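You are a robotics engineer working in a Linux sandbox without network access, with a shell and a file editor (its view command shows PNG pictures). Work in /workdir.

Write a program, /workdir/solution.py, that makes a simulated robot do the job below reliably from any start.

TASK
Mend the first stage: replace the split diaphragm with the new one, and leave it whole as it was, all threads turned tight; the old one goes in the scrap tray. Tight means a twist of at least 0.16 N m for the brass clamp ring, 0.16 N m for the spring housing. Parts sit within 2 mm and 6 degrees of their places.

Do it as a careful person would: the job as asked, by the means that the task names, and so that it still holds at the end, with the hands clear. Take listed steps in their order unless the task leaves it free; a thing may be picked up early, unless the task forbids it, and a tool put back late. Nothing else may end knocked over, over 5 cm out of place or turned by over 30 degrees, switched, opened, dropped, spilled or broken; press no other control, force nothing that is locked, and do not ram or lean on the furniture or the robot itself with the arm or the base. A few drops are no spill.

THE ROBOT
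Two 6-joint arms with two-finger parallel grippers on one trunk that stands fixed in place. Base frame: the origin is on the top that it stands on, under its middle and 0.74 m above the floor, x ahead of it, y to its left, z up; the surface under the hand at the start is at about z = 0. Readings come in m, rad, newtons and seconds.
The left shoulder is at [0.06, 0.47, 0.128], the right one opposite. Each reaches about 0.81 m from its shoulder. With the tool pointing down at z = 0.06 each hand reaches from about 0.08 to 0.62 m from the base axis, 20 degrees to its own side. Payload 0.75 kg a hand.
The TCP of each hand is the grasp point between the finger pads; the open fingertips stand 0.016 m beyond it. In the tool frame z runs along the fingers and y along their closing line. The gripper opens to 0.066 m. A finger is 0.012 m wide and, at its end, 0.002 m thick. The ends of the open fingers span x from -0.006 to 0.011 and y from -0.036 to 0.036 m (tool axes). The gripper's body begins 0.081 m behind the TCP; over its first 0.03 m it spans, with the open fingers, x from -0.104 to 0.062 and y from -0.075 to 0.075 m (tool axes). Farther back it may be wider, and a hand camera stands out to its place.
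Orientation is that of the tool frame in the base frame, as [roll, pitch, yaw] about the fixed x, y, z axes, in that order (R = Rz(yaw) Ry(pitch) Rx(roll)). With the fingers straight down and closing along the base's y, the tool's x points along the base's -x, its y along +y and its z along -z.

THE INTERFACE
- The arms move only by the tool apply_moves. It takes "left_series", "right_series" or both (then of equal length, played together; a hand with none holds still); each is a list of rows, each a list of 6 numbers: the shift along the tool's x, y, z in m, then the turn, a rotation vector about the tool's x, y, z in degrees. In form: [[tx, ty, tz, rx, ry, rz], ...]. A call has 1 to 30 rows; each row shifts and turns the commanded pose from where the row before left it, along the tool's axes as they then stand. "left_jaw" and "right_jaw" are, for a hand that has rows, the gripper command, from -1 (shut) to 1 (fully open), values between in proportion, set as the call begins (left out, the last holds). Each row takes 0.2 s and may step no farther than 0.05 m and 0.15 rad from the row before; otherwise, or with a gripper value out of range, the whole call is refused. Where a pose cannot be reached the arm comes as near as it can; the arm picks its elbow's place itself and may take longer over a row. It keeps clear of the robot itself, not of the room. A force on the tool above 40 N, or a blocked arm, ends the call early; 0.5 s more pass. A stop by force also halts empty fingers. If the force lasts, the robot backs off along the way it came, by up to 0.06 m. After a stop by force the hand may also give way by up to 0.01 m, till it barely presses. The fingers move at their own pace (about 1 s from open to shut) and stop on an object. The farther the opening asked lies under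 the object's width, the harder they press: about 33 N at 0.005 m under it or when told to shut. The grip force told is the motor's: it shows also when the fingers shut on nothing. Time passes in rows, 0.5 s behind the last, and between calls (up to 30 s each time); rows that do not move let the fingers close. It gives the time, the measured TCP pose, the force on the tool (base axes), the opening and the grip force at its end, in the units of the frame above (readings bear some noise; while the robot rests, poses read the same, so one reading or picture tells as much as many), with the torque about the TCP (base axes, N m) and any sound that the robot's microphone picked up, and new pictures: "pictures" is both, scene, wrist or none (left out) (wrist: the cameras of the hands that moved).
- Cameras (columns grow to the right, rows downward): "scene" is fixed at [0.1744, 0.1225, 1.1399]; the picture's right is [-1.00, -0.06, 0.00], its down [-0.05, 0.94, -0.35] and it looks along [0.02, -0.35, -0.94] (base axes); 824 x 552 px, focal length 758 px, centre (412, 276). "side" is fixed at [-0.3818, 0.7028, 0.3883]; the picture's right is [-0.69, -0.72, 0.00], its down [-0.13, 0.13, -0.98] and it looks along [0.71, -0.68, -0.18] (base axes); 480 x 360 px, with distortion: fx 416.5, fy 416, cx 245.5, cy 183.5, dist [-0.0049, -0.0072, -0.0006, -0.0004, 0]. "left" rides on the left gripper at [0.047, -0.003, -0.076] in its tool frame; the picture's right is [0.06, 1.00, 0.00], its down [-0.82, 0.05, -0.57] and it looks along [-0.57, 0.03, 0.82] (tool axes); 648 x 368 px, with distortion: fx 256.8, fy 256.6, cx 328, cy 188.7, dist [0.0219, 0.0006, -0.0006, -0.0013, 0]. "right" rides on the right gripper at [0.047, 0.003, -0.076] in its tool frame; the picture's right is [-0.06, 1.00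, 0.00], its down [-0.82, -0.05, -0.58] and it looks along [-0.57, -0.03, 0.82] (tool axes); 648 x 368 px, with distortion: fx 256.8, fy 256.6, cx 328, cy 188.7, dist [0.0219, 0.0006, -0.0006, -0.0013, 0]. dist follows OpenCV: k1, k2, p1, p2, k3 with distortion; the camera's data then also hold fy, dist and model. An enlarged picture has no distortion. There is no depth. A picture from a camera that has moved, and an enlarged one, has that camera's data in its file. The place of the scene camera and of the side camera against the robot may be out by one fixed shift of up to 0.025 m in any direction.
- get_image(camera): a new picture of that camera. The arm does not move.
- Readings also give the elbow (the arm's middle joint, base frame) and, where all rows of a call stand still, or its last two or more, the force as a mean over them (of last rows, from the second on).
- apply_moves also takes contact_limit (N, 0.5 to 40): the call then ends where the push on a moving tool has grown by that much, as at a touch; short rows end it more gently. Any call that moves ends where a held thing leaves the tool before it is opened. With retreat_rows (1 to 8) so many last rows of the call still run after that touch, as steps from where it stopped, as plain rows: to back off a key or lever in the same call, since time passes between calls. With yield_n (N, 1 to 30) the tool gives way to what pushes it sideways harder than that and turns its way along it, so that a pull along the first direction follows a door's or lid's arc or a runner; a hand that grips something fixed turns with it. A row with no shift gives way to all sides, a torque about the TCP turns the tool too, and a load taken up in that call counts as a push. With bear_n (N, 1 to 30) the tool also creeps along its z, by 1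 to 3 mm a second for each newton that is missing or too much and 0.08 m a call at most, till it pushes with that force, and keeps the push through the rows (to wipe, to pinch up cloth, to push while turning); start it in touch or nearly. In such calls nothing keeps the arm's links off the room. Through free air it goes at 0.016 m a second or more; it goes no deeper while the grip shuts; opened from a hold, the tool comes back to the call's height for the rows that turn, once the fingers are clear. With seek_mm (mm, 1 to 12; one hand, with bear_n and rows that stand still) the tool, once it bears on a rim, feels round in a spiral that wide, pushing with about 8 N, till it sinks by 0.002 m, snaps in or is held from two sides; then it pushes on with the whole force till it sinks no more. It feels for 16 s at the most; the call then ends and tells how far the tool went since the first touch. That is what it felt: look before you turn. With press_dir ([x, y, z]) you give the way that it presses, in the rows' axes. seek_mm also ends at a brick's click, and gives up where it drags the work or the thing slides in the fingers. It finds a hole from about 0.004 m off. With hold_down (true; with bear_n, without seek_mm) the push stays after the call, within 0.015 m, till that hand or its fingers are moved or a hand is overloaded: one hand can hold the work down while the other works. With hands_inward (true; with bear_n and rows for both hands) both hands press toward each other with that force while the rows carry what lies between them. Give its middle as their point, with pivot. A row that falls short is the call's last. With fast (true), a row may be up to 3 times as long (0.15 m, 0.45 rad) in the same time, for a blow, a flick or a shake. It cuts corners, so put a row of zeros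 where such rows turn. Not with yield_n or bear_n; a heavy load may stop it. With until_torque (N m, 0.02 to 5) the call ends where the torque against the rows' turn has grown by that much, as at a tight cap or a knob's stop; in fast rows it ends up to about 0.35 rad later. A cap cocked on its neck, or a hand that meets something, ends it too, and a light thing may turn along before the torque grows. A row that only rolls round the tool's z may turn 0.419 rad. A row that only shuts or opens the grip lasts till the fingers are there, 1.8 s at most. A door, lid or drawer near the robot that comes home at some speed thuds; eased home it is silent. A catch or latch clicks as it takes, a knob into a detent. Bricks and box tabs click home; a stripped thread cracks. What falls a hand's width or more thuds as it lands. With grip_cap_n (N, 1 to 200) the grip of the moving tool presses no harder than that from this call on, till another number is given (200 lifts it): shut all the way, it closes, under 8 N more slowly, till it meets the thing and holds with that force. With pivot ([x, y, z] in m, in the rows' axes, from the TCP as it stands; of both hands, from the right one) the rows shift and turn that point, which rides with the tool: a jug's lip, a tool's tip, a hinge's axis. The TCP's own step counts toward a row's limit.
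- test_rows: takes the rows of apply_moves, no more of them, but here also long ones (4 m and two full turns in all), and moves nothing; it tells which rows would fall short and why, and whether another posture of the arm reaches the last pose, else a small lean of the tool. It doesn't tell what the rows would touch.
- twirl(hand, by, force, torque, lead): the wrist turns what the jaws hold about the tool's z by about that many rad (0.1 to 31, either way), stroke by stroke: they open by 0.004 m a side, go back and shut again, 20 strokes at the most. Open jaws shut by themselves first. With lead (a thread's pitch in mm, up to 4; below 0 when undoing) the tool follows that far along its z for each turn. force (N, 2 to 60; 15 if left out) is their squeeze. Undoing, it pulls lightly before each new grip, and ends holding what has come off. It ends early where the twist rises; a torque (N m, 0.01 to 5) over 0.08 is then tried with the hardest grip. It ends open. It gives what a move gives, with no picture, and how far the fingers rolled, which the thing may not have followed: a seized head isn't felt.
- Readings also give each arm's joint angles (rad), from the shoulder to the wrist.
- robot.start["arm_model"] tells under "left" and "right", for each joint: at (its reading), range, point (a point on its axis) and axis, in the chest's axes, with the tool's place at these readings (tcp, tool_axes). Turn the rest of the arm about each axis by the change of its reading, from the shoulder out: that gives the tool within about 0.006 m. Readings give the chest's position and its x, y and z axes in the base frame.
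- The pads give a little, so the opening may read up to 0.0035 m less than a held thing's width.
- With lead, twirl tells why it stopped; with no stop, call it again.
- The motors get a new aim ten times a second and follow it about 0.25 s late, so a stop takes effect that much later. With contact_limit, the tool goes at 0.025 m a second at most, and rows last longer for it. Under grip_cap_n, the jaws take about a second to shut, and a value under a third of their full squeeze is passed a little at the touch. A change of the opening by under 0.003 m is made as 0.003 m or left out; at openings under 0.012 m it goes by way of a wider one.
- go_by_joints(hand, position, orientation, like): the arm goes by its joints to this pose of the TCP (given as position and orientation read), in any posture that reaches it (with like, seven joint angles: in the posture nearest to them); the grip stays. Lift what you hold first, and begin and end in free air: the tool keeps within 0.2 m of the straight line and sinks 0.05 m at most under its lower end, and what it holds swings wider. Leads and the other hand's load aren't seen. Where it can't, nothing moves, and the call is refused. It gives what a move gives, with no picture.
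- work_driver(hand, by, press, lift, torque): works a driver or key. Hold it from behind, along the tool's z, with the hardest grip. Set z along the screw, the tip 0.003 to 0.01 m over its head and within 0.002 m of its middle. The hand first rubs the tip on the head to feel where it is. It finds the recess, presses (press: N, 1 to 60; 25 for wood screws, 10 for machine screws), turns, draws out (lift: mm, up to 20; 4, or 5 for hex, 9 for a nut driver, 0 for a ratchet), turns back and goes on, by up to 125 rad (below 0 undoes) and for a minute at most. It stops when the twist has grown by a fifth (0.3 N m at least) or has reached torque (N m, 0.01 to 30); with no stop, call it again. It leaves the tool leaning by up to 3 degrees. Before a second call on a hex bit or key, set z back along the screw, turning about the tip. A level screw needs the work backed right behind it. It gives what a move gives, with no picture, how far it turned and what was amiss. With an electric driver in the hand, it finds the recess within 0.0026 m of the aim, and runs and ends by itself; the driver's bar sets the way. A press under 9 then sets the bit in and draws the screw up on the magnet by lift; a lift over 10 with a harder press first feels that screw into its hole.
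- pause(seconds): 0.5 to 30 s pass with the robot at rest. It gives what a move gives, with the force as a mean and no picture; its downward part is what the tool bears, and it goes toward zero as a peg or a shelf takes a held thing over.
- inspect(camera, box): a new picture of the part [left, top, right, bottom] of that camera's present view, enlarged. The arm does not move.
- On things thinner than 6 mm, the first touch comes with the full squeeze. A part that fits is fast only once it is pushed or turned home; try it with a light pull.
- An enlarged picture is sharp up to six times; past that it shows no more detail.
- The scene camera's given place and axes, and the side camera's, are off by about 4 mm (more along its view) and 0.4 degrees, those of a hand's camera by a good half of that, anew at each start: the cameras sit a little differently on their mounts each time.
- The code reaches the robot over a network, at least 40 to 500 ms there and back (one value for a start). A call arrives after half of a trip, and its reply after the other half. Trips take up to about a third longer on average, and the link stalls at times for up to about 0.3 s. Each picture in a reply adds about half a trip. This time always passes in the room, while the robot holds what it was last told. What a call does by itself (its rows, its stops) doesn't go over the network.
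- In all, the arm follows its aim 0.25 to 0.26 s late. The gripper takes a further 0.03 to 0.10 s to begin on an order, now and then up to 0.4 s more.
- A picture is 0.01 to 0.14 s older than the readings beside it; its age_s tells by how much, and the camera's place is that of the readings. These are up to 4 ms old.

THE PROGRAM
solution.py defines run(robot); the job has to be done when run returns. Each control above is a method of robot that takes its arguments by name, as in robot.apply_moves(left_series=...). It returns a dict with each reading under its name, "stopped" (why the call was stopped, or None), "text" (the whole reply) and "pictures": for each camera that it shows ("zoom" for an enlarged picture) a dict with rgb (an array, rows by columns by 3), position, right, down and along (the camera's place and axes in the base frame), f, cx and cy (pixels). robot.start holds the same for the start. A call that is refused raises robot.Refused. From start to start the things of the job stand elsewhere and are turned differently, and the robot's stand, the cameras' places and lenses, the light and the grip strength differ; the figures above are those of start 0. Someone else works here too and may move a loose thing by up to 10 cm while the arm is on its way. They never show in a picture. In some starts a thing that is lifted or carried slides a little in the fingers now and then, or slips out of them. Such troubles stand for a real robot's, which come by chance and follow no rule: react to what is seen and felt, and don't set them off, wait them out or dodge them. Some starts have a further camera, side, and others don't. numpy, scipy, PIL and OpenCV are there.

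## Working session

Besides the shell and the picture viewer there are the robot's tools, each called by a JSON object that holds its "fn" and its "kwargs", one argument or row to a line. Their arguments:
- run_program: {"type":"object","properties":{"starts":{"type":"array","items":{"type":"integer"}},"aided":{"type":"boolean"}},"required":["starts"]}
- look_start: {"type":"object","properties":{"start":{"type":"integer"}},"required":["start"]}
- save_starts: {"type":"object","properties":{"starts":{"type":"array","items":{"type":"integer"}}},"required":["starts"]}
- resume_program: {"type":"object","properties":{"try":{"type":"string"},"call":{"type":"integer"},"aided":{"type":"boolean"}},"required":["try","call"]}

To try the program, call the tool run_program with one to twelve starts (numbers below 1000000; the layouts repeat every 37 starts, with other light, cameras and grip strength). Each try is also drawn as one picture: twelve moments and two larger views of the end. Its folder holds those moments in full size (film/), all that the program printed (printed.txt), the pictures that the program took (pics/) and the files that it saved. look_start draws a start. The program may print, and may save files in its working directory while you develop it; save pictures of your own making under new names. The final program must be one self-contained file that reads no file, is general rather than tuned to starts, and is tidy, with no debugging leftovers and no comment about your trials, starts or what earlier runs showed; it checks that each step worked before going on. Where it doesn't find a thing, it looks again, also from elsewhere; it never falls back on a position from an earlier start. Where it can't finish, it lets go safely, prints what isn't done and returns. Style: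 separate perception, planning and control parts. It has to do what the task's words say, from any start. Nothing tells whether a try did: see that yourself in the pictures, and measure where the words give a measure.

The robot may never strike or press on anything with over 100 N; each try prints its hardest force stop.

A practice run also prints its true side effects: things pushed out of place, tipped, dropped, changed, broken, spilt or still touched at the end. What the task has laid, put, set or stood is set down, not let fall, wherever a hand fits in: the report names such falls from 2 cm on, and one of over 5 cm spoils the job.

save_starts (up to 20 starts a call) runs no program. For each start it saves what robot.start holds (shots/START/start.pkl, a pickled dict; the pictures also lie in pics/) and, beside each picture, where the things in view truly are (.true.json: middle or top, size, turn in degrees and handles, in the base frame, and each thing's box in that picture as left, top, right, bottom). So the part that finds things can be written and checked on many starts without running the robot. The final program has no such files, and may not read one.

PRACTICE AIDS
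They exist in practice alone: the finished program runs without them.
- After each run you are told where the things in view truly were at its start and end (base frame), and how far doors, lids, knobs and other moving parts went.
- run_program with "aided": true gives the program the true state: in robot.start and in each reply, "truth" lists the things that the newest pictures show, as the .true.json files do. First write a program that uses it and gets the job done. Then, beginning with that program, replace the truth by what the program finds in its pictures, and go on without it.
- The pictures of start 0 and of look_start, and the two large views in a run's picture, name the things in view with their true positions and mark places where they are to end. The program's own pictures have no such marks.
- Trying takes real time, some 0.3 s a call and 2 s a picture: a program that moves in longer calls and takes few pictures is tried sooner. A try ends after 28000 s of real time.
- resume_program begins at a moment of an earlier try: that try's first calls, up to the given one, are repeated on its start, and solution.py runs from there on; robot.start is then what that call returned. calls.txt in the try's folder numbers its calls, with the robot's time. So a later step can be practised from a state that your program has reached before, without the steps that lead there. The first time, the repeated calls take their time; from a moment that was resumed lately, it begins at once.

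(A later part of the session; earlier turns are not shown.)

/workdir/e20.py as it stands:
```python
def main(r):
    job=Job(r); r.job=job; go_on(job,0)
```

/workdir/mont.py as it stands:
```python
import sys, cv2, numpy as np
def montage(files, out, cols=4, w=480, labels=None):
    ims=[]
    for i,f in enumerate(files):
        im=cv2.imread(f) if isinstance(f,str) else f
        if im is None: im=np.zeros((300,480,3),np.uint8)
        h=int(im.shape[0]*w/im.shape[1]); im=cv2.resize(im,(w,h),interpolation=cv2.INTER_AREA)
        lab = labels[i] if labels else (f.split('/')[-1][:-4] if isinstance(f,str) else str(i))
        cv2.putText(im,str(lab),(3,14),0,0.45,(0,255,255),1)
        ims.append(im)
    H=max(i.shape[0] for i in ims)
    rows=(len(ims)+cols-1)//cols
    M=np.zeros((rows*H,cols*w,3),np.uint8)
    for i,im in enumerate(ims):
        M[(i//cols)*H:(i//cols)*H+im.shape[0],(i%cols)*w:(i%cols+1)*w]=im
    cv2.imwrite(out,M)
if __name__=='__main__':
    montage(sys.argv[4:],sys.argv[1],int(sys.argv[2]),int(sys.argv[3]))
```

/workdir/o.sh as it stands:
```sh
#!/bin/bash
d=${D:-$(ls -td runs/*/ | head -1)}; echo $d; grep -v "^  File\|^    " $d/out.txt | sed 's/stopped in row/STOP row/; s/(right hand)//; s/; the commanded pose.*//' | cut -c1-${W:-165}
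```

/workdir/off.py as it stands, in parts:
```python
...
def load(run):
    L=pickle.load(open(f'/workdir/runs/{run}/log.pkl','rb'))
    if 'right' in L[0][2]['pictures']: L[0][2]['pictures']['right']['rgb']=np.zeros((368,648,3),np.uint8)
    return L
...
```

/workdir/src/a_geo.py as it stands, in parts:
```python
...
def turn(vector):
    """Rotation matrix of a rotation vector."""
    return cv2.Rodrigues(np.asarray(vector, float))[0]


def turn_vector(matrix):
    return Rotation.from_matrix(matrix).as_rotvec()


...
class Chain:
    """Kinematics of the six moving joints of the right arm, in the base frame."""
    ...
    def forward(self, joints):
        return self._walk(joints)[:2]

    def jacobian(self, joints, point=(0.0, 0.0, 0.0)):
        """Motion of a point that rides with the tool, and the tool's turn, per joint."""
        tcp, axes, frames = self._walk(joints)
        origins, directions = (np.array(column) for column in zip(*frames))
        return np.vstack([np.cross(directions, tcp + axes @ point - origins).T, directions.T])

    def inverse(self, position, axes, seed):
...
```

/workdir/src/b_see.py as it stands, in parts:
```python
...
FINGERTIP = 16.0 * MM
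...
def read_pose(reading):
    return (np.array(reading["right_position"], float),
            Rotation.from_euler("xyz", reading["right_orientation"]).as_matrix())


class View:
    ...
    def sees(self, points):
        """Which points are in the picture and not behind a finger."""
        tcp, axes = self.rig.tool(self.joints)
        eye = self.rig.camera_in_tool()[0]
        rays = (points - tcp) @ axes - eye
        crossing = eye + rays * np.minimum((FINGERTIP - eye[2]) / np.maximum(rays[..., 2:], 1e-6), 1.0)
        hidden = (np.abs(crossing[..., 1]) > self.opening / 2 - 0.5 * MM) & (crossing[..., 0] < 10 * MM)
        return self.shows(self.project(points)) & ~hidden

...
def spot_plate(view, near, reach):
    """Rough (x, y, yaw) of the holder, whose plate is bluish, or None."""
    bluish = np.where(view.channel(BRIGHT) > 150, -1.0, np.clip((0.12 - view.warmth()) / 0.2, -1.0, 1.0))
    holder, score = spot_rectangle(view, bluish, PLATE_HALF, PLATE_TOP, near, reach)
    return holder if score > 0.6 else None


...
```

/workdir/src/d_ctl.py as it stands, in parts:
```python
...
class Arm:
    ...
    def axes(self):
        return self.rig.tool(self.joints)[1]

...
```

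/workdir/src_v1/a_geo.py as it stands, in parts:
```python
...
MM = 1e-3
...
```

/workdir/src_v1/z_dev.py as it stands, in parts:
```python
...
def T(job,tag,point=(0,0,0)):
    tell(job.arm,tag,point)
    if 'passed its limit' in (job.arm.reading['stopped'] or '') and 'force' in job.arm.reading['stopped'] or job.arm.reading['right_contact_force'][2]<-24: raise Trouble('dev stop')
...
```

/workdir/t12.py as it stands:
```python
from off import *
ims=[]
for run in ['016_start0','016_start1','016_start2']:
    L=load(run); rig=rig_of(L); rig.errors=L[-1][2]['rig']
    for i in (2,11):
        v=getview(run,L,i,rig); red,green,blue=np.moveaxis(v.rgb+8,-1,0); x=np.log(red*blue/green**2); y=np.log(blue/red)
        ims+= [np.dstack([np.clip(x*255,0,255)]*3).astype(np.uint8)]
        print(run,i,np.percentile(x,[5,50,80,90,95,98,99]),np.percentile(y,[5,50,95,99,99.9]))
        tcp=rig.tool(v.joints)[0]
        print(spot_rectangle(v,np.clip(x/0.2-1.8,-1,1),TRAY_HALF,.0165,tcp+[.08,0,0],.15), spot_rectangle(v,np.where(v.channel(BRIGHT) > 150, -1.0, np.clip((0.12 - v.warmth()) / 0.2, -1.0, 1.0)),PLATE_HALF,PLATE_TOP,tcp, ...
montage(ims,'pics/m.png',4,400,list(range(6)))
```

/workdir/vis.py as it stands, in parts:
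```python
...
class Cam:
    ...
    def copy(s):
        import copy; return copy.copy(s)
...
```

View /workdir/pics/m.png

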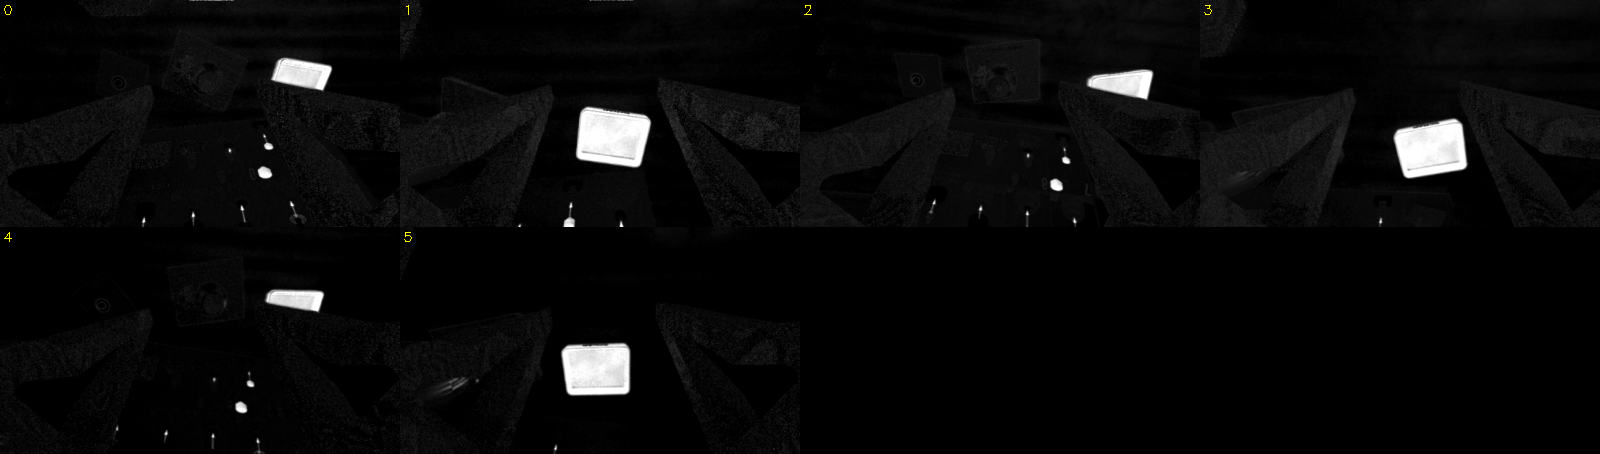

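```bash
cd /workdir && python3 - <<'E'
b=open('src/b_see.py').read()
b=b.replace('''        crossing = eye + rays * np.minimum((FINGERTIP - eye[2]) / np.maximum(rays[..., 2:], 1e-6), 1.0)
''','''        to_tips = (FINGERTIP - eye[2]) / np.maximum(rays[..., 2:], 1e-6)
        to_back = (eye[0] + 10 * MM) / np.maximum(-rays[..., :1], 1e-6)
        crossing = eye + rays * np.minimum(np.minimum(to_tips, to_back), 1.0)
''').replace('return holder if score > 0.6 else None','return holder if score > 0.75 else None')
open('src/b_see.py','w').write(b)
E
python3 t12.py | grep array; ./mk.sh e20.py
```

```text
(array([ 0.289, -0.184,  1.44 ]), 0.18802009522914886) (array([ 0.274, -0.312,  1.14 ]), 1.088409423828125)
(array([ 0.304, -0.11 ,  1.38 ]), 1.8035476207733154) (array([ 0.402, -0.22 ,  2.7  ]), 0.5449754595756531)
(array([ 0.472, -0.245,  1.68 ]), 0.11200574040412903) (array([ 0.295, -0.357,  1.68 ]), 1.181827425956726)
(array([ 0.331, -0.127,  1.74 ]), 1.769962191581726) (array([ 0.159, -0.365,  1.5  ]), 0.6056999564170837)
(array([ 0.306, -0.187,  1.38 ]), 0.19080612063407898) (array([ 0.282, -0.312,  1.74 ]), 1.1935821771621704)
(array([ 0.32 , -0.132,  1.56 ]), 1.8266080617904663) (array([ 0.401, -0.224,  2.46 ]), 0.3320348560810089)
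```

{"fn": "run_program", "kwargs": {
  "starts": [0,1,2,3,4,5],
  "aided": true
}}

```text
start 0: the program ran to its end; ended at 608 s after 444 calls; force stops 0; side effects: none; picture: runs/021_start0/film.png
truly, at the start (base frame, m): first stage body middle [0.273, -0.318, 0.045], turned -115.0 degrees; new diaphragm middle [0.281, -0.492, 0.023], turned -112.0 degrees; spring housing middle [0.273, -0.318, 0.108], turned -115.0 degrees; reducer scrap top [0.303, -0.118, 0.004], turned -102.0 degrees; orange towel middle [0.248, 0.31, 0.019], its own corners [[0.218, 0.262, 0.003], [0.162, 0.346, 0.003], [0.197, 0.359, 0.04], [0.371, 0.225, 0.003]], 36% lying open; first stage leaflet middle [0.485, -0.27, 0.133], turned -87.0 degrees; new part board middle [0.278, -0.49, 0.009], turned -112.0 degrees
truly, at the end (base frame, m): first stage body middle [0.272, -0.321, 0.045], turned -117.0 degrees; new diaphragm middle [0.273, -0.321, 0.091], turned 11.0 degrees; spring housing middle [0.272, -0.321, 0.108], turned 127.0 degrees; split diaphragm middle [0.296, -0.118, 0.01], turned -63.0 degrees; reducer scrap top [0.304, -0.117, 0.004], turned -102.0 degrees; first stage leaflet middle [0.485, -0.27, 0.133], turned -87.0 degrees; new part board middle [0.277, -0.49, 0.009], turned -112.0 degrees; scrap tray middle [0.304, -0.117, 0.011], turned -102.0 degrees; orange towel middle [0.248, 0.31, 0.019], its own corners [[0.218, 0.262, 0.003], [0.162, 0.346, 0.003], [0.197, 0.359, 0.04], [0.371, 0.225, 0.003]], 36% lying open

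start 1: the program ran to its end; ended at 616 s after 449 calls; force stops 0; side effects: none; picture: runs/021_start1/film.png
truly, at the start (base frame, m): first stage body middle [0.291, -0.348, 0.045], turned -81.0 degrees; new diaphragm middle [0.314, -0.532, 0.023], turned -89.0 degrees; spring housing middle [0.291, -0.348, 0.108], turned -81.0 degrees; reducer scrap top [0.319, -0.114, 0.004], turned -79.0 degrees; first stage leaflet middle [0.508, -0.288, 0.133], turned -93.0 degrees; orange towel middle [0.247, 0.31, 0.019], its own corners [[0.218, 0.262, 0.003], [0.162, 0.346, 0.003], [0.197, 0.359, 0.04], [0.371, 0.226, 0.003]], 36% lying open; scrap tray middle [0.319, -0.114, 0.011], turned -79.0 degrees; new part board middle [0.31, -0.532, 0.009], turned -89.0 degrees
truly, at the end (base frame, m): first stage body middle [0.287, -0.348, 0.045], turned -80.0 degrees; new diaphragm middle [0.288, -0.348, 0.091], turned 27.0 degrees; spring housing middle [0.287, -0.348, 0.108], turned 155.0 degrees; split diaphragm middle [0.311, -0.115, 0.01], turned -16.0 degrees; reducer scrap top [0.319, -0.114, 0.004], turned -79.0 degrees; first stage leaflet middle [0.508, -0.288, 0.133], turned -93.0 degrees; new part board middle [0.31, -0.532, 0.009], turned -89.0 degrees; scrap tray middle [0.319, -0.114, 0.011], turned -79.0 degrees; orange towel middle [0.247, 0.31, 0.019], its own corners [[0.218, 0.262, 0.003], [0.162, 0.346, 0.003], [0.197, 0.359, 0.04], [0.371, 0.226, 0.003]], 36% lying open

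start 2: the program ran to its end; ended at 377 s after 261 calls; force stops 0; side effects: reducer thrust is still touched; picture: runs/021_start2/film.png
truly, at the start (base frame, m): first stage body middle [0.275, -0.31, 0.045], turned -82.0 degrees; new diaphragm middle [0.299, -0.526, 0.023], turned -57.0 degrees; spring housing middle [0.275, -0.31, 0.108], turned -82.0 degrees; reducer scrap top [0.311, -0.133, 0.004], turned -91.0 degrees; orange towel middle [0.248, 0.31, 0.019], its own corners [[0.218, 0.262, 0.003], [0.162, 0.346, 0.003], [0.197, 0.359, 0.04], [0.371, 0.225, 0.003]], 36% lying open; first stage leaflet middle [0.505, -0.304, 0.133], turned -98.0 degrees; scrap tray middle [0.311, -0.133, 0.011], turned -91.0 degrees; new part board middle [0.296, -0.528, 0.009], turned -57.0 degrees
truly, at the end (base frame, m): first stage body middle [0.273, -0.31, 0.045], turned -80.0 degrees; new diaphragm middle [0.273, -0.309, 0.091], turned 69.0 degrees; white thrust ring middle [0.275, -0.309, 0.097], turned -80.0 degrees; black spring pad middle [0.144, -0.189, 0.009], turned -44.0 degrees; main spring middle [0.136, -0.238, 0.014], turned -47.0 degrees; red spring guide middle [0.135, -0.238, 0.03], turned -47.0 degrees; brass clamp ring middle [0.186, -0.15, 0.009], turned -138.0 degrees; spring housing middle [0.205, -0.08, 0.036], turned -171.0 degrees; split diaphragm middle [0.305, -0.132, 0.01], turned -26.0 degrees; reducer scrap top [0.311, -0.132, 0.004], turned -91.0 degrees; scrap tray middle [0.311, -0.132, 0.011], turned -91.0 degrees; first stage leaflet middle [0.505, -0.304, 0.133], turned -98.0 degrees; new part board middle [0.296, -0.528, 0.009], turned -57.0 degrees; orange towel middle [0.248, 0.31, 0.019],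 its own corners [[0.218, 0.262, 0.003], [0.162, 0.346, 0.003], [0.197, 0.359, 0.04], [0.371, 0.225, 0.003]], 36% lying open

start 3: the program ran to its end; ended at 650 s after 452 calls; force stops 0; side effects: none; picture: runs/021_start3/film.png
truly, at the start (base frame, m): first stage body middle [0.285, -0.335, 0.045], turned -83.0 degrees; new diaphragm middle [0.308, -0.487, 0.023], turned -81.0 degrees; spring housing middle [0.285, -0.335, 0.108], turned -83.0 degrees; reducer scrap top [0.309, -0.126, 0.004], turned -87.0 degrees; first stage leaflet middle [0.506, -0.318, 0.133], turned -85.0 degrees; orange towel middle [0.247, 0.31, 0.019], its own corners [[0.218, 0.262, 0.003], [0.162, 0.346, 0.003], [0.197, 0.359, 0.04], [0.371, 0.226, 0.003]], 36% lying open; new part board middle [0.304, -0.487, 0.009], turned -81.0 degrees; scrap tray middle [0.309, -0.126, 0.011], turned -87.0 degrees
truly, at the end (base frame, m): first stage body middle [0.279, -0.334, 0.045], turned -79.0 degrees; new diaphragm middle [0.279, -0.333, 0.091], turned 39.0 degrees; spring housing middle [0.279, -0.334, 0.108], turned 163.0 degrees; split diaphragm middle [0.302, -0.128, 0.01], turned -19.0 degrees; reducer scrap top [0.309, -0.127, 0.004], turned -87.0 degrees; new part board middle [0.304, -0.487, 0.009], turned -81.0 degrees; first stage leaflet middle [0.506, -0.318, 0.133], turned -85.0 degrees; scrap tray middle [0.309, -0.127, 0.011], turned -87.0 degrees; orange towel middle [0.247, 0.31, 0.019], its own corners [[0.218, 0.262, 0.003], [0.162, 0.346, 0.003], [0.197, 0.359, 0.04], [0.371, 0.226, 0.003]], 36% lying open

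start 4: the program ran to its end; ended at 94 s after 55 calls; force stops 0; side effects: reducer housing is still touched; picture: runs/021_start4/film.png
truly, at the start (base frame, m): first stage body middle [0.268, -0.306, 0.045], turned -88.0 degrees; new diaphragm middle [0.317, -0.534, 0.023], turned -112.0 degrees; spring housing middle [0.268, -0.306, 0.108], turned -88.0 degrees; reducer scrap top [0.315, -0.132, 0.004], turned -84.0 degrees; first stage leaflet middle [0.512, -0.342, 0.133], turned -83.0 degrees; orange towel middle [0.247, 0.31, 0.019], its own corners [[0.218, 0.262, 0.003], [0.162, 0.346, 0.003], [0.197, 0.359, 0.04], [0.371, 0.226, 0.003]], 36% lying open; new part board middle [0.313, -0.533, 0.009], turned -112.0 degrees; scrap tray middle [0.315, -0.132, 0.011], turned -84.0 degrees
truly, at the end (base frame, m): first stage body middle [0.264, -0.305, 0.045], turned -84.0 degrees; new diaphragm middle [0.317, -0.534, 0.023], turned -112.0 degrees; red spring guide middle [0.264, -0.305, 0.131], turned -84.0 degrees; brass clamp ring middle [0.264, -0.305, 0.091], turned -84.0 degrees; spring housing middle [0.225, -0.054, 0.044], turned -157.0 degrees; reducer scrap top [0.315, -0.132, 0.004], turned -84.0 degrees; scrap tray middle [0.315, -0.132, 0.011], turned -84.0 degrees; orange towel middle [0.247, 0.31, 0.019], its own corners [[0.218, 0.262, 0.003], [0.162, 0.346, 0.003], [0.197, 0.359, 0.04], [0.371, 0.226, 0.003]], 36% lying open; first stage leaflet middle [0.512, -0.342, 0.133], turned -83.0 degrees

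start 5: the program ran to its end; ended at 769 s after 455 calls; force stops 0; side effects: none; picture: runs/021_start5/film.png
truly, at the start (base frame, m): first stage body middle [0.283, -0.334, 0.045], turned -102.0 degrees; new diaphragm middle [0.271, -0.535, 0.023], turned -109.0 degrees; spring housing middle [0.283, -0.334, 0.108], turned -102.0 degrees; reducer scrap top [0.32, -0.135, 0.004], turned -82.0 degrees; first stage leaflet middle [0.493, -0.335, 0.133], turned -91.0 degrees; orange towel middle [0.247, 0.31, 0.019], its own corners [[0.218, 0.262, 0.003], [0.162, 0.346, 0.003], [0.197, 0.359, 0.04], [0.371, 0.226, 0.003]], 36% lying open; new part board middle [0.268, -0.534, 0.009], turned -109.0 degrees
truly, at the end (base frame, m): first stage body middle [0.282, -0.334, 0.045], turned -102.0 degrees; new diaphragm middle [0.282, -0.334, 0.091], turned 12.0 degrees; spring housing middle [0.282, -0.334, 0.108], turned 145.0 degrees; split diaphragm middle [0.309, -0.136, 0.01], turned -42.0 degrees; reducer scrap top [0.319, -0.135, 0.004], turned -82.0 degrees; first stage leaflet middle [0.493, -0.335, 0.133], turned -91.0 degrees; scrap tray middle [0.319, -0.135, 0.011], turned -82.0 degrees; new part board middle [0.267, -0.534, 0.009], turned -109.0 degrees; orange towel middle [0.247, 0.31, 0.019], its own corners [[0.218, 0.262, 0.003], [0.162, 0.346, 0.003], [0.197, 0.359, 0.04], [0.371, 0.226, 0.003]], 36% lying open
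```

```bash
cd /workdir; for s in 2 4; do D=runs/021_start$s W=190 ./o.sh | tail -32 | grep -v '^\[{' ; done; for s in 0 1 3 5; do D=runs/021_start$s W=190 ./o.sh | tail -4; done
```

```text
#233 hover.go_over.travel t=343 tips=[ 122.4 -277.7   20.1] tilt=[-0.4 -0.1] j6=0.10 F=[0, 0, 6] Tz=-0.05 w=65.7 
  #234 fit put_on.pick.sight thrust ring d=[2.2 0.2 0.2] at [ 124.1 -279.3    1.3] tilt=[0. 0.] share=0.79 | white [117, -278, 0] y-44 t0 ; first [273, -310, 0] y-80 t0
#235 pick.grip.travel t=345 tips=[ 126.8 -276.1   13.6] tilt=[ 0.1 -0.2] j6=0.08 F=[-1, 1, 5] Tz=-0.01 w=38.6 
#236 grip.approach.step t=346 tips=[ 125.  -275.4    9.7] tilt=[ 0.1 -0.2] j6=0.09 F=[1, 0, 5] Tz=0.02 w=38.6 
#237 grip.approach.step t=347 tips=[ 125.4 -275.7    7.5] tilt=[-0.2 -0.1] j6=0.09 F=[-1, -1, 3] Tz=-0.06 w=38.6 
#238 grip.approach.step t=349 tips=[ 126.7 -274.6    5.2] tilt=[ 0.2 -0.2] j6=0.08 F=[0, 1, 5] Tz=-0.04 w=38.6 
#239 grip.approach.step t=350 tips=[ 125.2 -277.8    4.3] tilt=[-0.5  0.1] j6=0.08 F=[3, 7, -4] Tz=0.02 w=38.6 
#240 grip.approach.step t=351 tips=[ 124.8 -276.1    5.1] tilt=[-0.3 -0. ] j6=0.09 F=[-1, -6, 0] Tz=0.03 w=38.6 
#241 grip.shut.set_jaws t=352 tips=[ 125.  -275.6    5.3] tilt=[-0.2 -0.1] j6=0.09 F=[-1, -5, 0] Tz=0.05 w=24.4 
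  #242 fit pick.sight_in_hand.sight thrust ring d=[ 0.6 -0.6  0.1] at [ 124.6 -279.4    1.7] tilt=[-0.1 -0.1] share=0.82 | white [117, -278, 0] y-44 t0 ; first [273, -310, 0] y-80 t0
#243 put_on.pick.lift t=355 p=[ 124.8 -276.8   14.3] tilt=[-0. -0.] j6=0.09 F=[0, 0, -7] Tz=0.03 w=24.4 
#244 insert.go_over.travel t=356 p=[ 123.4 -277.7  117.5] tilt=[ 0.1 -0.1] j6=0.09 F=[2, 2, -6] Tz=0.03 w=24.4 
#245 insert.go_over.travel t=359 p=[ 281.1 -309.2  117.6] tilt=[0.6 0.3] j6=0.08 F=[-6, -4, -2] Tz=0.02 w=24.4 
  #246 holder [ 280.1 -311.6] 1.750 n=60
  #247 fit insert.sight_in_hand.sight thrust ring d=[-0.5 -0.6 -0. ] at [ 280.8 -309.9  117.5] tilt=[0.8 0.2] share=0.55 | white [274, -308, 117] y-80 t1 ; first [273, -310, 0] y-80 t0
#248 insert.approach.step t=362 p=[ 278.4 -313.   108.9] tilt=[0.5 0.4] j6=0.07 F=[5, 4, 2] Tz=0.02 w=24.4 
#249 insert.approach.step t=363 p=[ 279.9 -312.4  107.3] tilt=[0.5 0.3] j6=0.07 F=[-6, -3, -1] Tz=0.04 w=24.4 
#250 insert.approach.step t=365 p=[ 279.7 -311.8  101.7] tilt=[ 0.9 -0.1] j6=0.07 F=[1, 0, 5] Tz=0.07 w=24.4 
#251 insert.approach.step t=366 p=[ 280.1 -311.3   98.1] tilt=[0.6 0.3] j6=0.07 F=[-5, -4, 0] Tz=0.03 w=24.4 
#252 insert.approach.step t=367 p=[ 280.6 -311.5   98.2] tilt=[0.6 0.3] j6=0.07 F=[-5, -3, -3] Tz=-0.01 w=24.4 
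#253 insert.approach.step t=368 p=[ 280.2 -312.1   99.1] tilt=[0.5 0.5] j6=0.07 F=[-4, -3, -4] Tz=0.07 w=24.4 
#254 insert.approach.step t=369 p=[ 279.7 -310.9   99.2] tilt=[0.5 0.5] j6=0.07 F=[-3, -4, -4] Tz=0.02 w=24.4 
#255 insert.press.step t=371 p=[ 281.3 -311.4   98.6] tilt=[0.6 0.4] j6=0.07 F=[-5, -3, 0] Tz=0.01 w=24.4 
#256 insert.press.step t=372 p=[ 281.5 -310.6   97.5] tilt=[0.8 0.1] j6=0.07 F=[3, 2, 4] Tz=0.04 w=24.4 
#257 insert.press.step t=373 p=[ 282.  -310.4   96.2] tilt=[ 0.9 -0.1] j6=0.07 F=[2, 0, 4] Tz=0.02 w=24.4 
#258 insert.press.step t=374 p=[ 281.4 -310.8   94.9] tilt=[ 0.9 -0. ] j6=0.07 F=[2, 0, 4] Tz=0.03 w=24.4 
#259 insert.press.step t=375 p=[ 281.4 -310.5   94. ] tilt=[ 1.  -0.1] j6=0.07 F=[1, 2, 4] Tz=0.01 w=24.4 
#260 insert.press.step t=376 p=[ 281.7 -310.7   93.5] tilt=[ 1.  -0.2] j6=0.07 F=[0, 1, 5] Tz=0.05 w=24.4 
Traceback (most recent call last):
<run_path>.Trouble: it does not go down to its seat
== mark 260 failed stage 8
#28 pick.unscrew.roll t=35 p=[ 266.9 -317.7   72.3] tilt=[-0.3  0.7] j6=-2.88 F=[-4, -2, 4] Tz=-0.12 w=48.2 
#29 unscrew.regrip.relax t=36 p=[ 267.3 -317.1   72.5] tilt=[-0.1  0.5] j6=-2.89 F=[2, 2, -3] Tz=0.01 w=60.1 
#30 unscrew.regrip.roll t=40 tips=[ 266.1 -316.8   86.6] tilt=[0.  0.7] j6=2.87 F=[2, 1, -2] Tz=-0.04 w=60.1 
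#31 grip.approach.step t=41 tips=[ 266.7 -318.2   86.7] tilt=[-0.1  0.8] j6=2.88 F=[4, 4, 0] Tz=-0.08 w=60.1 
#32 regrip.grip.relax t=43 tips=[ 266.1 -319.3   86.1] tilt=[-0.2  0.7] j6=2.88 F=[1, 2, -1] Tz=-0.02 w=47.5 
!! #33 MOVED first stage body [0.268, -0.306, 0.045] -88.0 -> [0.265, -0.305, 0.045] -86.0
#33 pick.unscrew.roll t=46 p=[ 263.6 -316.6   73.6] tilt=[-0.1  1.3] j6=-2.87 F=[-2, 5, 0] Tz=-0.1 w=47.5 
#34 unscrew.regrip.relax t=48 p=[ 264.  -317.3   73.6] tilt=[-0.2  1.2] j6=-2.87 F=[4, 2, -2] Tz=0.02 w=60.5 
#35 unscrew.regrip.roll t=52 tips=[ 262.5 -316.7   87.8] tilt=[-0.1  1.4] j6=2.87 F=[2, 1, -1] Tz=-0.02 w=60.5 
#36 unscrew.regrip.travel t=53 tips=[ 261.6 -318.3   89.4] tilt=[ 0.  -0.1] j6=2.88 F=[1, 2, 3] Tz=-0.03 w=60.5 
#37 grip.approach.step t=54 tips=[ 262.1 -318.    87.1] tilt=[-0.2  0.1] j6=2.88 F=[-3, -3, -1] Tz=-0.02 w=60.5 
#38 grip.approach.step t=56 tips=[ 264.3 -316.1   91.5] tilt=[-0.2  0.2] j6=2.88 F=[-5, -5, -2] Tz=0.0 w=60.5 
#39 grip.approach.step t=57 tips=[ 263.3 -316.8   87.7] tilt=[-0.1  0.1] j6=2.88 F=[3, 2, 4] Tz=0.02 w=60.5 
#40 regrip.grip.relax t=58 tips=[ 264.1 -317.6   87.7] tilt=[-0.3 -0.1] j6=2.89 F=[4, 0, 0] Tz=0.06 w=48.2 
#41 pick.unscrew.roll t=62 p=[ 262.8 -316.6   75.5] tilt=[-0.2  0.3] j6=-2.87 F=[2, 2, 0] Tz=-0.11 w=48.2 
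#42 unscrew.regrip.relax t=64 p=[ 262.8 -316.6   75.6] tilt=[-0.2  0.3] j6=-2.87 F=[3, 2, -1] Tz=-0.05 w=60.1 
#43 unscrew.regrip.roll t=68 tips=[ 262.5 -316.8   89.6] tilt=[-0.1  0.4] j6=2.87 F=[1, 2, 0] Tz=0.03 w=60.1 
#44 regrip.grip.relax t=69 tips=[ 263.2 -317.    89.8] tilt=[-0.3  0.2] j6=2.87 F=[0, -1, 1] Tz=-0.11 w=47.9 
#45 pick.unscrew.roll t=73 p=[ 262.4 -315.8   76.8] tilt=[-0.1  0.4] j6=-2.87 F=[0, 3, 0] Tz=-0.05 w=47.9 
#46 unscrew.regrip.relax t=75 p=[ 262.5 -315.9   77. ] tilt=[-0.1  0.3] j6=-2.88 F=[1, 0, -2] Tz=-0.03 w=59.8 
#47 unscrew.regrip.roll t=78 tips=[ 261.9 -316.1   91.3] tilt=[-0.1  0.5] j6=2.87 F=[1, 1, -1] Tz=-0.03 w=59.8 
#48 regrip.grip.relax t=80 tips=[ 262.6 -316.6   91.5] tilt=[-0.2  0.4] j6=2.88 F=[3, 2, 1] Tz=-0.11 w=47.9 
#49 pick.unscrew.roll t=84 p=[ 262.6 -316.    78.1] tilt=[-0.2  0.4] j6=-2.88 F=[1, 2, -2] Tz=0.0 w=47.5 
#50 pick.unscrew.lift t=85 p=[ 263.4 -316.    82.6] tilt=[-0.1  0.1] j6=-2.87 F=[1, -1, -8] Tz=-0.02 w=47.5 
#51 take_off.pick.lift t=87 p=[ 263.7 -316.6   96.6] tilt=[-0.1 -0.1] j6=-2.87 F=[0, 0, -8] Tz=-0.02 w=47.5 
#52 take_off.pick.travel t=89 p=[ 262.4 -314.6  153.1] tilt=[-0.   0.2] j6=-2.87 F=[2, -2, -8] Tz=-0.01 w=47.5 
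#53 set_down.go_over.travel t=93 p=[231.3 -64.8  11.6] tilt=[-1. -0.] j6=-0.35 F=[0, 1, 3] Tz=-0.01 w=47.5 
  #54 fit set_down.sight_in_hand.sight spring housi d=[ 0.3 -4.7  1.1] at [231.5 -69.5  12.7] tilt=[-1.5 -0. ] share=0.30 | spring [225, -54, 6] y-157 t4 ; first [264, -305, 0] y-84 t0
Traceback (most recent call last):
<run_path>.Trouble: it is not to be seen where it should be
== mark 54 failed stage 1
#442 put_on.insert.set_jaws t=608 tips=[ 272.2 -316.1  152.1] tilt=[ 0.9 -0.7] j6=2.14 F=[0, -2, -7] Tz=0.03 w=66.1 
  #443 holder [ 272.3 -316.4] 1.110 n=68
  #444 fit insert.sight_on_stack.sight spring housi d=[ 0.3 -0.8  0.5] at [ 272.7 -317.2   72.5] tilt=[-0.9 -0.3] share=0.94 | spring [272, -321, 72] y127 t0 ; first [272, -321, 0] y-117 t0
== mark 444 stage stage 13
#447 put_on.insert.set_jaws t=616 tips=[ 292.8 -356.4  153.3] tilt=[ 0.2 -1.6] j6=2.24 F=[3, 1, -4] Tz=-0.03 w=65.6 
  #448 holder [ 290.9 -358.8] 1.715 n=66
  #449 fit insert.sight_on_stack.sight spring housi d=[-0.3 -0.4  0.9] at [ 290.6 -359.2   72.9] tilt=[-0.3  0.4] share=0.92 | spring [287, -348, 72] y155 t0 ; first [287, -348, 0] y-80 t0
== mark 449 stage stage 13
#450 put_on.insert.set_jaws t=650 tips=[ 286.2 -334.8  153.6] tilt=[0.5 0.1] j6=2.34 F=[2, 2, -3] Tz=0.0 w=66.1 
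  #451 holder [ 284.8 -336.4] 1.754 n=67
  #452 fit insert.sight_on_stack.sight spring housi d=[-0.3 -0.6  0.6] at [ 284.6 -337.    72.6] tilt=[-0.2  0.4] share=0.89 | spring [279, -334, 72] y163 t0 ; first [279, -334, 0] y-79 t0
== mark 452 stage stage 13
#453 put_on.insert.set_jaws t=768 tips=[ 287.6 -330.6  155.3] tilt=[ 1.5 -1.5] j6=2.30 F=[0, 0, -1] Tz=0.03 w=65.5 
  #454 holder [ 291.5 -334.2] 1.369 n=67
  #455 fit insert.sight_on_stack.sight spring housi d=[ 0.2 -0.6  0.7] at [ 291.7 -334.9   72.7] tilt=[-0.5  0.1] share=0.94 | spring [282, -334, 72] y145 t0 ; first [282, -334, 0] y-102 t0
== mark 455 stage stage 13
```

```bash
cd /workdir && cat > fitstat.py <<'E'
import pickle,glob,sys,numpy as np,collections
np.set_printoptions(precision=1,suppress=True,linewidth=200)
G=collections.defaultdict(list)
for d in sorted(sum([glob.glob(f'runs/{a}*') for a in sys.argv[1:]],[])):
    for f in pickle.load(open(d+'/fits.pkl','rb')):
        G[(f['by'].split('.sight')[0].split('.')[-1]+('/H' if 'in_hand' in f['by'] else '/S' if 'on_stack' in f['by'] else '/T'),f['part'][:10])].append(np.r_[(f['place']-f['guess'])*1e3,np.degrees(f['tilt']),f['share']*100])
for k in sorted(G):
    a=np.array(G[k]); print(k[0].ljust(11),k[1].ljust(11),len(a),'mean',a.mean(0),'sd',a.std(0),'min share',a[:,5].min().round())
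E
python3 fitstat.py 021
```

```text
insert/H    clamp ring  4 mean [-0.3 -0.2  0.3  0.8 -0.5 73.1] sd [0.7 0.5 0.1 0.4 0.3 5.4] min share 65.0
insert/H    new diaphr  5 mean [ 0.2  0.1  0.3 -0.4 -0.1 72.8] sd [0.5 0.3 0.2 0.3 0.2 3.7] min share 69.0
insert/H    spring hou  4 mean [-0.3 -0.2 -0.3  0.8 -0.8 77.4] sd [0.3 0.2 0.1 0.1 0.3 4.1] min share 71.0
insert/H    spring pad  4 mean [-0.  -0.2 -0.3  0.5 -0.6 69.5] sd [ 0.3  0.1  1.   0.3  0.2 11.3] min share 50.0
insert/H    spring wit  4 mean [-0.2 -0.1  0.3 -0.1  0.4 73.4] sd [0.5 0.5 0.3 0.2 0.4 3.1] min share 69.0
insert/H    thrust rin  5 mean [ 0.1 -0.   0.2  0.5  0.2 58.3] sd [0.4 0.3 0.3 0.2 0.2 5.3] min share 52.0
insert/S    clamp ring  4 mean [ 0.   0.2 -0.1  0.5  0.2 76.7] sd [0.1 0.1 0.2 0.1 0.1 3.5] min share 72.0
insert/S    new diaphr  5 mean [ 0.1 -0.  -0.1  0.1 -0.1 89.3] sd [0.4 0.2 0.2 0.1 0.1 3. ] min share 85.0
insert/S    spring hou  4 mean [-0.  -0.6  0.7 -0.5  0.1 92.2] sd [0.3 0.2 0.2 0.3 0.3 2.2] min share 89.0
insert/S    spring pad  4 mean [ 0.1  0.1  0.3  0.1  0.  70.8] sd [0.9 0.4 0.2 0.  0.2 4.7] min share 63.0
insert/S    spring wit  4 mean [ 0.7  0.3  0.2 -0.4  0.5 70.2] sd [1.  0.5 0.2 0.3 0.1 4.3] min share 65.0
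insert/S    thrust rin  4 mean [ 0.4  0.3  0.3  0.3 -0.6 71. ] sd [0.5 0.1 0.4 0.9 1.2 2. ] min share 69.0
pick/H      clamp ring  9 mean [-0.2 -0.2  0.4 -0.3  0.2 78.6] sd [0.2 0.5 0.2 0.2 0.2 3.8] min share 74.0
pick/H      new diaphr  5 mean [-0.2 -0.1  0.5  0.1  0.1 75.2] sd [0.3 0.1 0.2 0.1 0.2 3.8] min share 71.0
pick/H      split diap  5 mean [ 0.1 -0.1  0.4 -0.2  0.1 67. ] sd [0.3 0.3 0.2 0.2 0.1 4.3] min share 61.0
pick/H      spring hou  10 mean [-0.3 -0.3  0.5  0.  -0.1 80.6] sd [0.3 0.3 0.5 0.2 0.1 3.4] min share 76.0
pick/H      spring pad  9 mean [ 0.1 -0.1  0.3  0.1  0.  73.5] sd [0.3 0.3 0.4 0.5 0.4 6.3] min share 61.0
pick/H      spring wit  9 mean [-0.5 -0.2  0.4 -0.3  0.5 73.1] sd [0.2 0.6 0.3 0.2 0.3 1.6] min share 71.0
pick/H      thrust rin  10 mean [-0.2 -0.2  0.5 -0.   0.1 72.5] sd [ 0.5  0.3  0.3  0.2  0.2 12.3] min share 52.0
pick/S      clamp ring  5 mean [-0.1 -0.2 -0.2 -0.   0.  80.5] sd [0.1 0.1 0.1 0.  0.1 3.1] min share 76.0
pick/S      split diap  5 mean [-0.1 -0.4 -0.   0.  -0.1 89.3] sd [0.3 0.3 0.1 0.  0.  2.1] min share 87.0
pick/S      spring hou  6 mean [ 0.1  0.1  0.5  0.2 -0.2 95. ] sd [0.1 0.1 0.1 0.  0.1 1.3] min share 94.0
pick/S      spring pad  5 mean [-0.3 -0.3  0.4  0.3 -0.1 68. ] sd [0.3 0.2 0.1 0.4 0.2 4.3] min share 62.0
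pick/S      spring wit  5 mean [-0.1 -0.1  0.1 -0.2  0.2 69.8] sd [0.1 0.1 0.1 0.2 0.  1.2] min share 68.0
pick/S      thrust rin  5 mean [-0.2 -0.5  0.1 -0.1  0.1 70.1] sd [0.2 0.2 0.1 0.  0.  4.3] min share 65.0
pick/T      clamp ring  4 mean [ 0.4 -0.4 -0.1 -0.1 -0.  80.4] sd [0.5 0.4 0.2 0.1 0.1 4.2] min share 74.0
pick/T      new diaphr  5 mean [-1.1  2.1 -0.2  0.1  0.1 84.6] sd [1.6 0.6 0.2 0.2 0.  2.6] min share 80.0
pick/T      spring hou  4 mean [-0.1 -0.3  0.3  0.1 -0.1 90.9] sd [0.4 0.3 0.1 0.  0.  2.5] min share 88.0
pick/T      spring pad  4 mean [ 0.2  0.2  0.  -0.  -0.1 73. ] sd [0.5 0.3 0.2 0.2 0.1 7.8] min share 64.0
pick/T      spring wit  4 mean [-0.2  0.  -0.1 -0.2  0.  78.4] sd [0.4 0.5 0.1 0.1 0.1 2.7] min share 74.0
pick/T      thrust rin  5 mean [ 0.3 -0.1 -0.  -0.1 -0.  81. ] sd [1.  0.5 0.2 0.1 0.1 2.5] min share 78.0
set_down/H  clamp ring  5 mean [ 0.   0.   0.2 -0.8 -0.1 72. ] sd [0.3 0.3 0.3 0.1 0.3 1.2] min share 70.0
set_down/H  split diap  5 mean [ 0.   0.   0.5 -0.3  0.  75.2] sd [0.3 0.2 0.3 0.3 0.2 5.2] min share 66.0
set_down/H  spring hou  6 mean [ 0.2 -0.8  0.9 -0.8 -0.2 75.2] sd [ 0.4  1.7  0.3  0.5  0.2 20.2] min share 30.0
set_down/H  spring pad  5 mean [ 0.1  0.2  0.4  0.1 -0.5 81.8] sd [0.3 0.3 0.2 0.6 0.4 2.2] min share 80.0
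set_down/H  spring wit  5 mean [-0.3 -0.3  0.6 -0.9  0.  75.8] sd [0.3 0.3 0.3 0.2 0.2 4.1] min share 70.0
set_down/H  thrust rin  5 mean [-0.1 -0.3  0.8 -0.1  0.1 81.7] sd [0.5 0.6 0.3 0.2 0.3 2.7] min share 79.0
set_down/T  clamp ring  5 mean [ 0.6 -0.3 -0.  -0.1  0.  81.8] sd [0.6 0.4 0.2 0.1 0.1 5.1] min share 72.0
set_down/T  split diap  5 mean [-0.2 -0.2  0.1  0.2 -0.1 89.1] sd [0.6 0.6 0.3 0.1 0.1 0.3] min share 89.0
set_down/T  spring hou  5 mean [ 0.1 -0.4  0.2  0.1 -0.  93.6] sd [0.5 0.2 0.2 0.1 0.1 1.8] min share 92.0
set_down/T  spring pad  5 mean [ 0.1 -0.   0.  -0.   0.  72.4] sd [0.5 0.4 0.2 0.2 0.2 8.1] min share 59.0
set_down/T  spring wit  5 mean [ 0.   0.1 -0.2 -0.2  0.1 70.2] sd [0.6 0.4 0.2 0.1 0.1 3.9] min share 64.0
set_down/T  thrust rin  5 mean [ 0.2 -0.1 -0.2 -0.1 -0.  79.7] sd [1.  0.6 0.2 0.1 0.  2.4] min share 78.0
```

```bash
cd /workdir && cat > lag.py <<'E'
from off import *
def commands(L):
    ch=Chain(L[0][2]); pos,ax=read_pose(L[0][2]); q=np.array(L[0][2]['right_joint angles'])[Chain.MOVING]; c=ch.inverse(pos,ax,q); out={}
    for i,(n,k,d) in enumerate(L):
        if n!='apply_moves': continue
        for r in k['right_series']:
            pos=pos+ax@np.array(r[:3]); ax=ax@turn(np.radians(r[3:]))
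        ang=np.array(d['right_joint angles'])[Chain.MOVING]; tcp,axes=read_pose(d)
        half=turn(turn_vector(ch.forward(ang)[1]@axes.T)/2)@axes; q=ch.inverse(tcp,half,ang)
        if d['stopped']: pos,ax=ch.forward(q)
        c=ch.inverse(pos,ax,q); tau=ch.jacobian(q).T@np.r_[d['right_contact_force'],d['right_torque']]
        out[i]=(c,q,tau,d['by'],np.array(d['right_contact_force']))
    return out
if __name__=='__main__':
    L=load(sys.argv[1]); C=commands(L); prev=None
    np.set_printoptions(precision=1,formatter={'float':lambda v:'%6.1f'%v})
    for i,(c,q,tau,by,F) in C.items():
        if prev is not None and int(sys.argv[2])<=i<=int(sys.argv[3]): print(i,by[-14:].ljust(14),'dc',(c-prev[0])[:5]*1e3,'dq',(q-prev[1])[:5]*1e3,'lag',(c-q)[:5]*1e3,'tau',tau[:5]*10)
        prev=(c,q)
E
python3 lag.py 021_start2 233 261; python3 mont.py pics/m.png 2 600 runs/021_start4/c054_zoom.png runs/021_start4/c055_right.png
```

```text
233 go_over.travel dc [ 632.2  -17.0  438.0    4.8 -386.3] dq [ 630.9  -44.5  425.4    1.6 -372.9] lag [  -5.7   12.6   13.6   10.5  -15.9] tau [  -0.1   -8.5  -10.8    0.8    2.3]
235 ck.grip.travel dc [ -18.6   26.9    5.9    4.1  -38.6] dq [ -19.1   23.7    7.7    1.7  -40.6] lag [  -5.2   15.8   11.7   12.9  -13.9] tau [   3.4   -8.5  -12.0    2.6    1.2]
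236 .approach.step dc [  11.7   10.3    5.3    0.9  -15.8] dq [  10.1   13.5    5.3   -1.1  -18.2] lag [  -3.6   12.6   11.8   14.9  -11.5] tau [  -1.9   -7.9   -9.5   -1.5    2.0]
237 .approach.step dc [  -6.9   11.6   -5.8   -0.3   -5.8] dq [  -2.5   10.9   -0.4    0.4   -4.5] lag [  -8.0   13.3    6.4   14.2  -12.8] tau [   1.0   -1.9    3.2    1.5    6.0]
238 .approach.step dc [   1.0    3.8   12.1    0.3  -15.9] dq [  -4.7    7.1    4.3    0.2  -19.3] lag [  -2.3   10.1   14.2   14.4   -9.4] tau [   0.2   -8.7  -12.6    0.7    0.5]
239 .approach.step dc [   5.0  -17.3   -0.3    0.0   17.5] dq [   1.8    1.4    2.9    0.1    9.7] lag [   0.9   -8.6   11.1   14.3   -1.6] tau [  -1.0   -3.4  -27.4   -1.1  -18.4]
240 .approach.step dc [   3.0   18.3  -18.6    0.2    0.3] dq [   4.6   -0.8   -3.1   -0.2   -0.0] lag [  -0.7   10.5   -4.4   14.6   -1.2] tau [  -1.0    5.1   24.1   -1.1   10.4]
241 .shut.set_jaws dc [  -0.0    0.0    0.0   -0.0   -0.0] dq [  -0.1    0.1   -1.1   -0.1   -0.5] lag [  -0.6   10.4   -3.3   14.7   -0.7] tau [  -0.2    4.8   19.9   -0.9    8.4]
243 t_on.pick.lift dc [   0.1  -68.1  -21.2    0.3   58.2] dq [  -2.4  -36.9  -24.0    2.4   57.8] lag [   1.9  -20.8   -0.5   12.6   -0.3] tau [  -0.5   11.2   11.4   -1.2   -3.6]
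244 go_over.travel dc [  -5.1 -215.2 -225.1    0.9  439.7] dq [   5.2 -219.2 -220.1    0.1  436.7] lag [  -8.3  -16.8   -5.6   13.3    2.7] tau [  -1.4   11.0    8.7   -2.8   -7.5]
245 go_over.travel dc [-630.5  269.6 -203.3    1.5  -45.8] dq [-633.3  246.7 -208.4   12.2  -37.7] lag [  -5.5    6.1   -0.5    2.6   -5.4] tau [   2.1    6.4   29.7    0.1   15.8]
248 .approach.step dc [  -5.8  -10.9   43.0    0.0  -32.0] dq [  -5.1    0.6   30.3    0.1  -28.4] lag [  -6.2   -5.4   12.2    2.5   -9.0] tau [   1.7   -2.8  -22.4    0.6   -9.8]
249 .approach.step dc [   0.4   25.7  -15.0    0.1  -10.7] dq [  -1.3    6.2   -0.4   -0.1   -7.3] lag [  -4.5   14.1   -2.4    2.7  -12.4] tau [   3.0    6.1   27.5    1.1   16.2]
250 .approach.step dc [   4.5   -2.6   32.8    0.4  -30.3] dq [   1.5    0.9   19.0    0.8  -29.5] lag [  -1.4   10.7   11.3    2.3  -13.2] tau [  -1.1  -11.1  -14.8   -1.9    0.4]
251 .approach.step dc [  -0.8   10.0   -7.5   -0.0   -2.4] dq [   1.2   13.1    0.3   -0.6   -4.8] lag [  -3.5    7.6    3.5    2.9  -10.8] tau [  -0.5    4.4   25.1   -1.5   15.9]
252 .approach.step dc [  -3.8   -3.5   -3.4   -0.2    6.9] dq [  -2.4    0.1   -0.5    1.0   -0.7] lag [  -4.9    4.0    0.6    1.7   -3.2] tau [   1.7    6.2   22.6    0.7    8.7]
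253 .approach.step dc [   1.4   -3.7   -2.2    0.0    5.9] dq [  -0.9   -0.3   -2.9   -0.0    7.2] lag [  -2.6    0.6    1.2    1.8   -4.6] tau [   1.6    9.6   25.2   -0.7    7.5]
254 .approach.step dc [   4.0    0.8   -0.7    0.1   -0.2] dq [   4.4    0.3   -0.7    0.1   -0.2] lag [  -2.9    1.1    1.2    1.8   -4.6] tau [  -3.5   10.1   23.1   -3.5    6.6]
255 ert.press.step dc [  -8.0   13.5   -2.7   -0.2  -10.7] dq [  -5.2    3.3   -1.1    0.9   -3.7] lag [  -5.6   11.3   -0.4    0.7  -11.6] tau [   1.3    3.2   22.2    0.3   15.3]
256 ert.press.step dc [   4.3   -9.3   18.7    0.2   -9.4] dq [   2.0   -0.9    4.7   -0.1   -9.9] lag [  -3.4    2.8   13.6    1.1  -11.1] tau [  -0.8   -7.9  -18.7   -1.3   -4.4]
257 ert.press.step dc [   0.1    2.4    4.9    0.1   -7.3] dq [  -0.4    0.1    4.5   -0.2   -9.1] lag [  -2.9    5.1   14.0    1.3   -9.3] tau [  -3.4   -8.7  -12.3   -2.8    0.1]
258 ert.press.step dc [   0.1    0.3    4.1    0.0   -4.4] dq [  -0.3    0.4    4.3    0.6   -3.3] lag [  -2.4    5.0   13.8    0.7  -10.5] tau [  -2.6   -7.1  -11.2   -2.7   -0.0]
259 ert.press.step dc [  -0.9    4.1    3.3    0.0   -7.4] dq [   1.3    0.2    3.0   -0.6   -5.7] lag [  -4.7    8.8   14.2    1.3  -12.2] tau [   2.2   -9.7  -15.2    1.5   -1.5]
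260 ert.press.step dc [  -4.0    1.3    2.1   -0.1   -3.3] dq [  -1.2    0.8    1.0   -0.1   -2.3] lag [  -7.5    9.3   15.2    1.3  -13.2] tau [   2.4  -10.1  -12.9    0.7    0.8]
```

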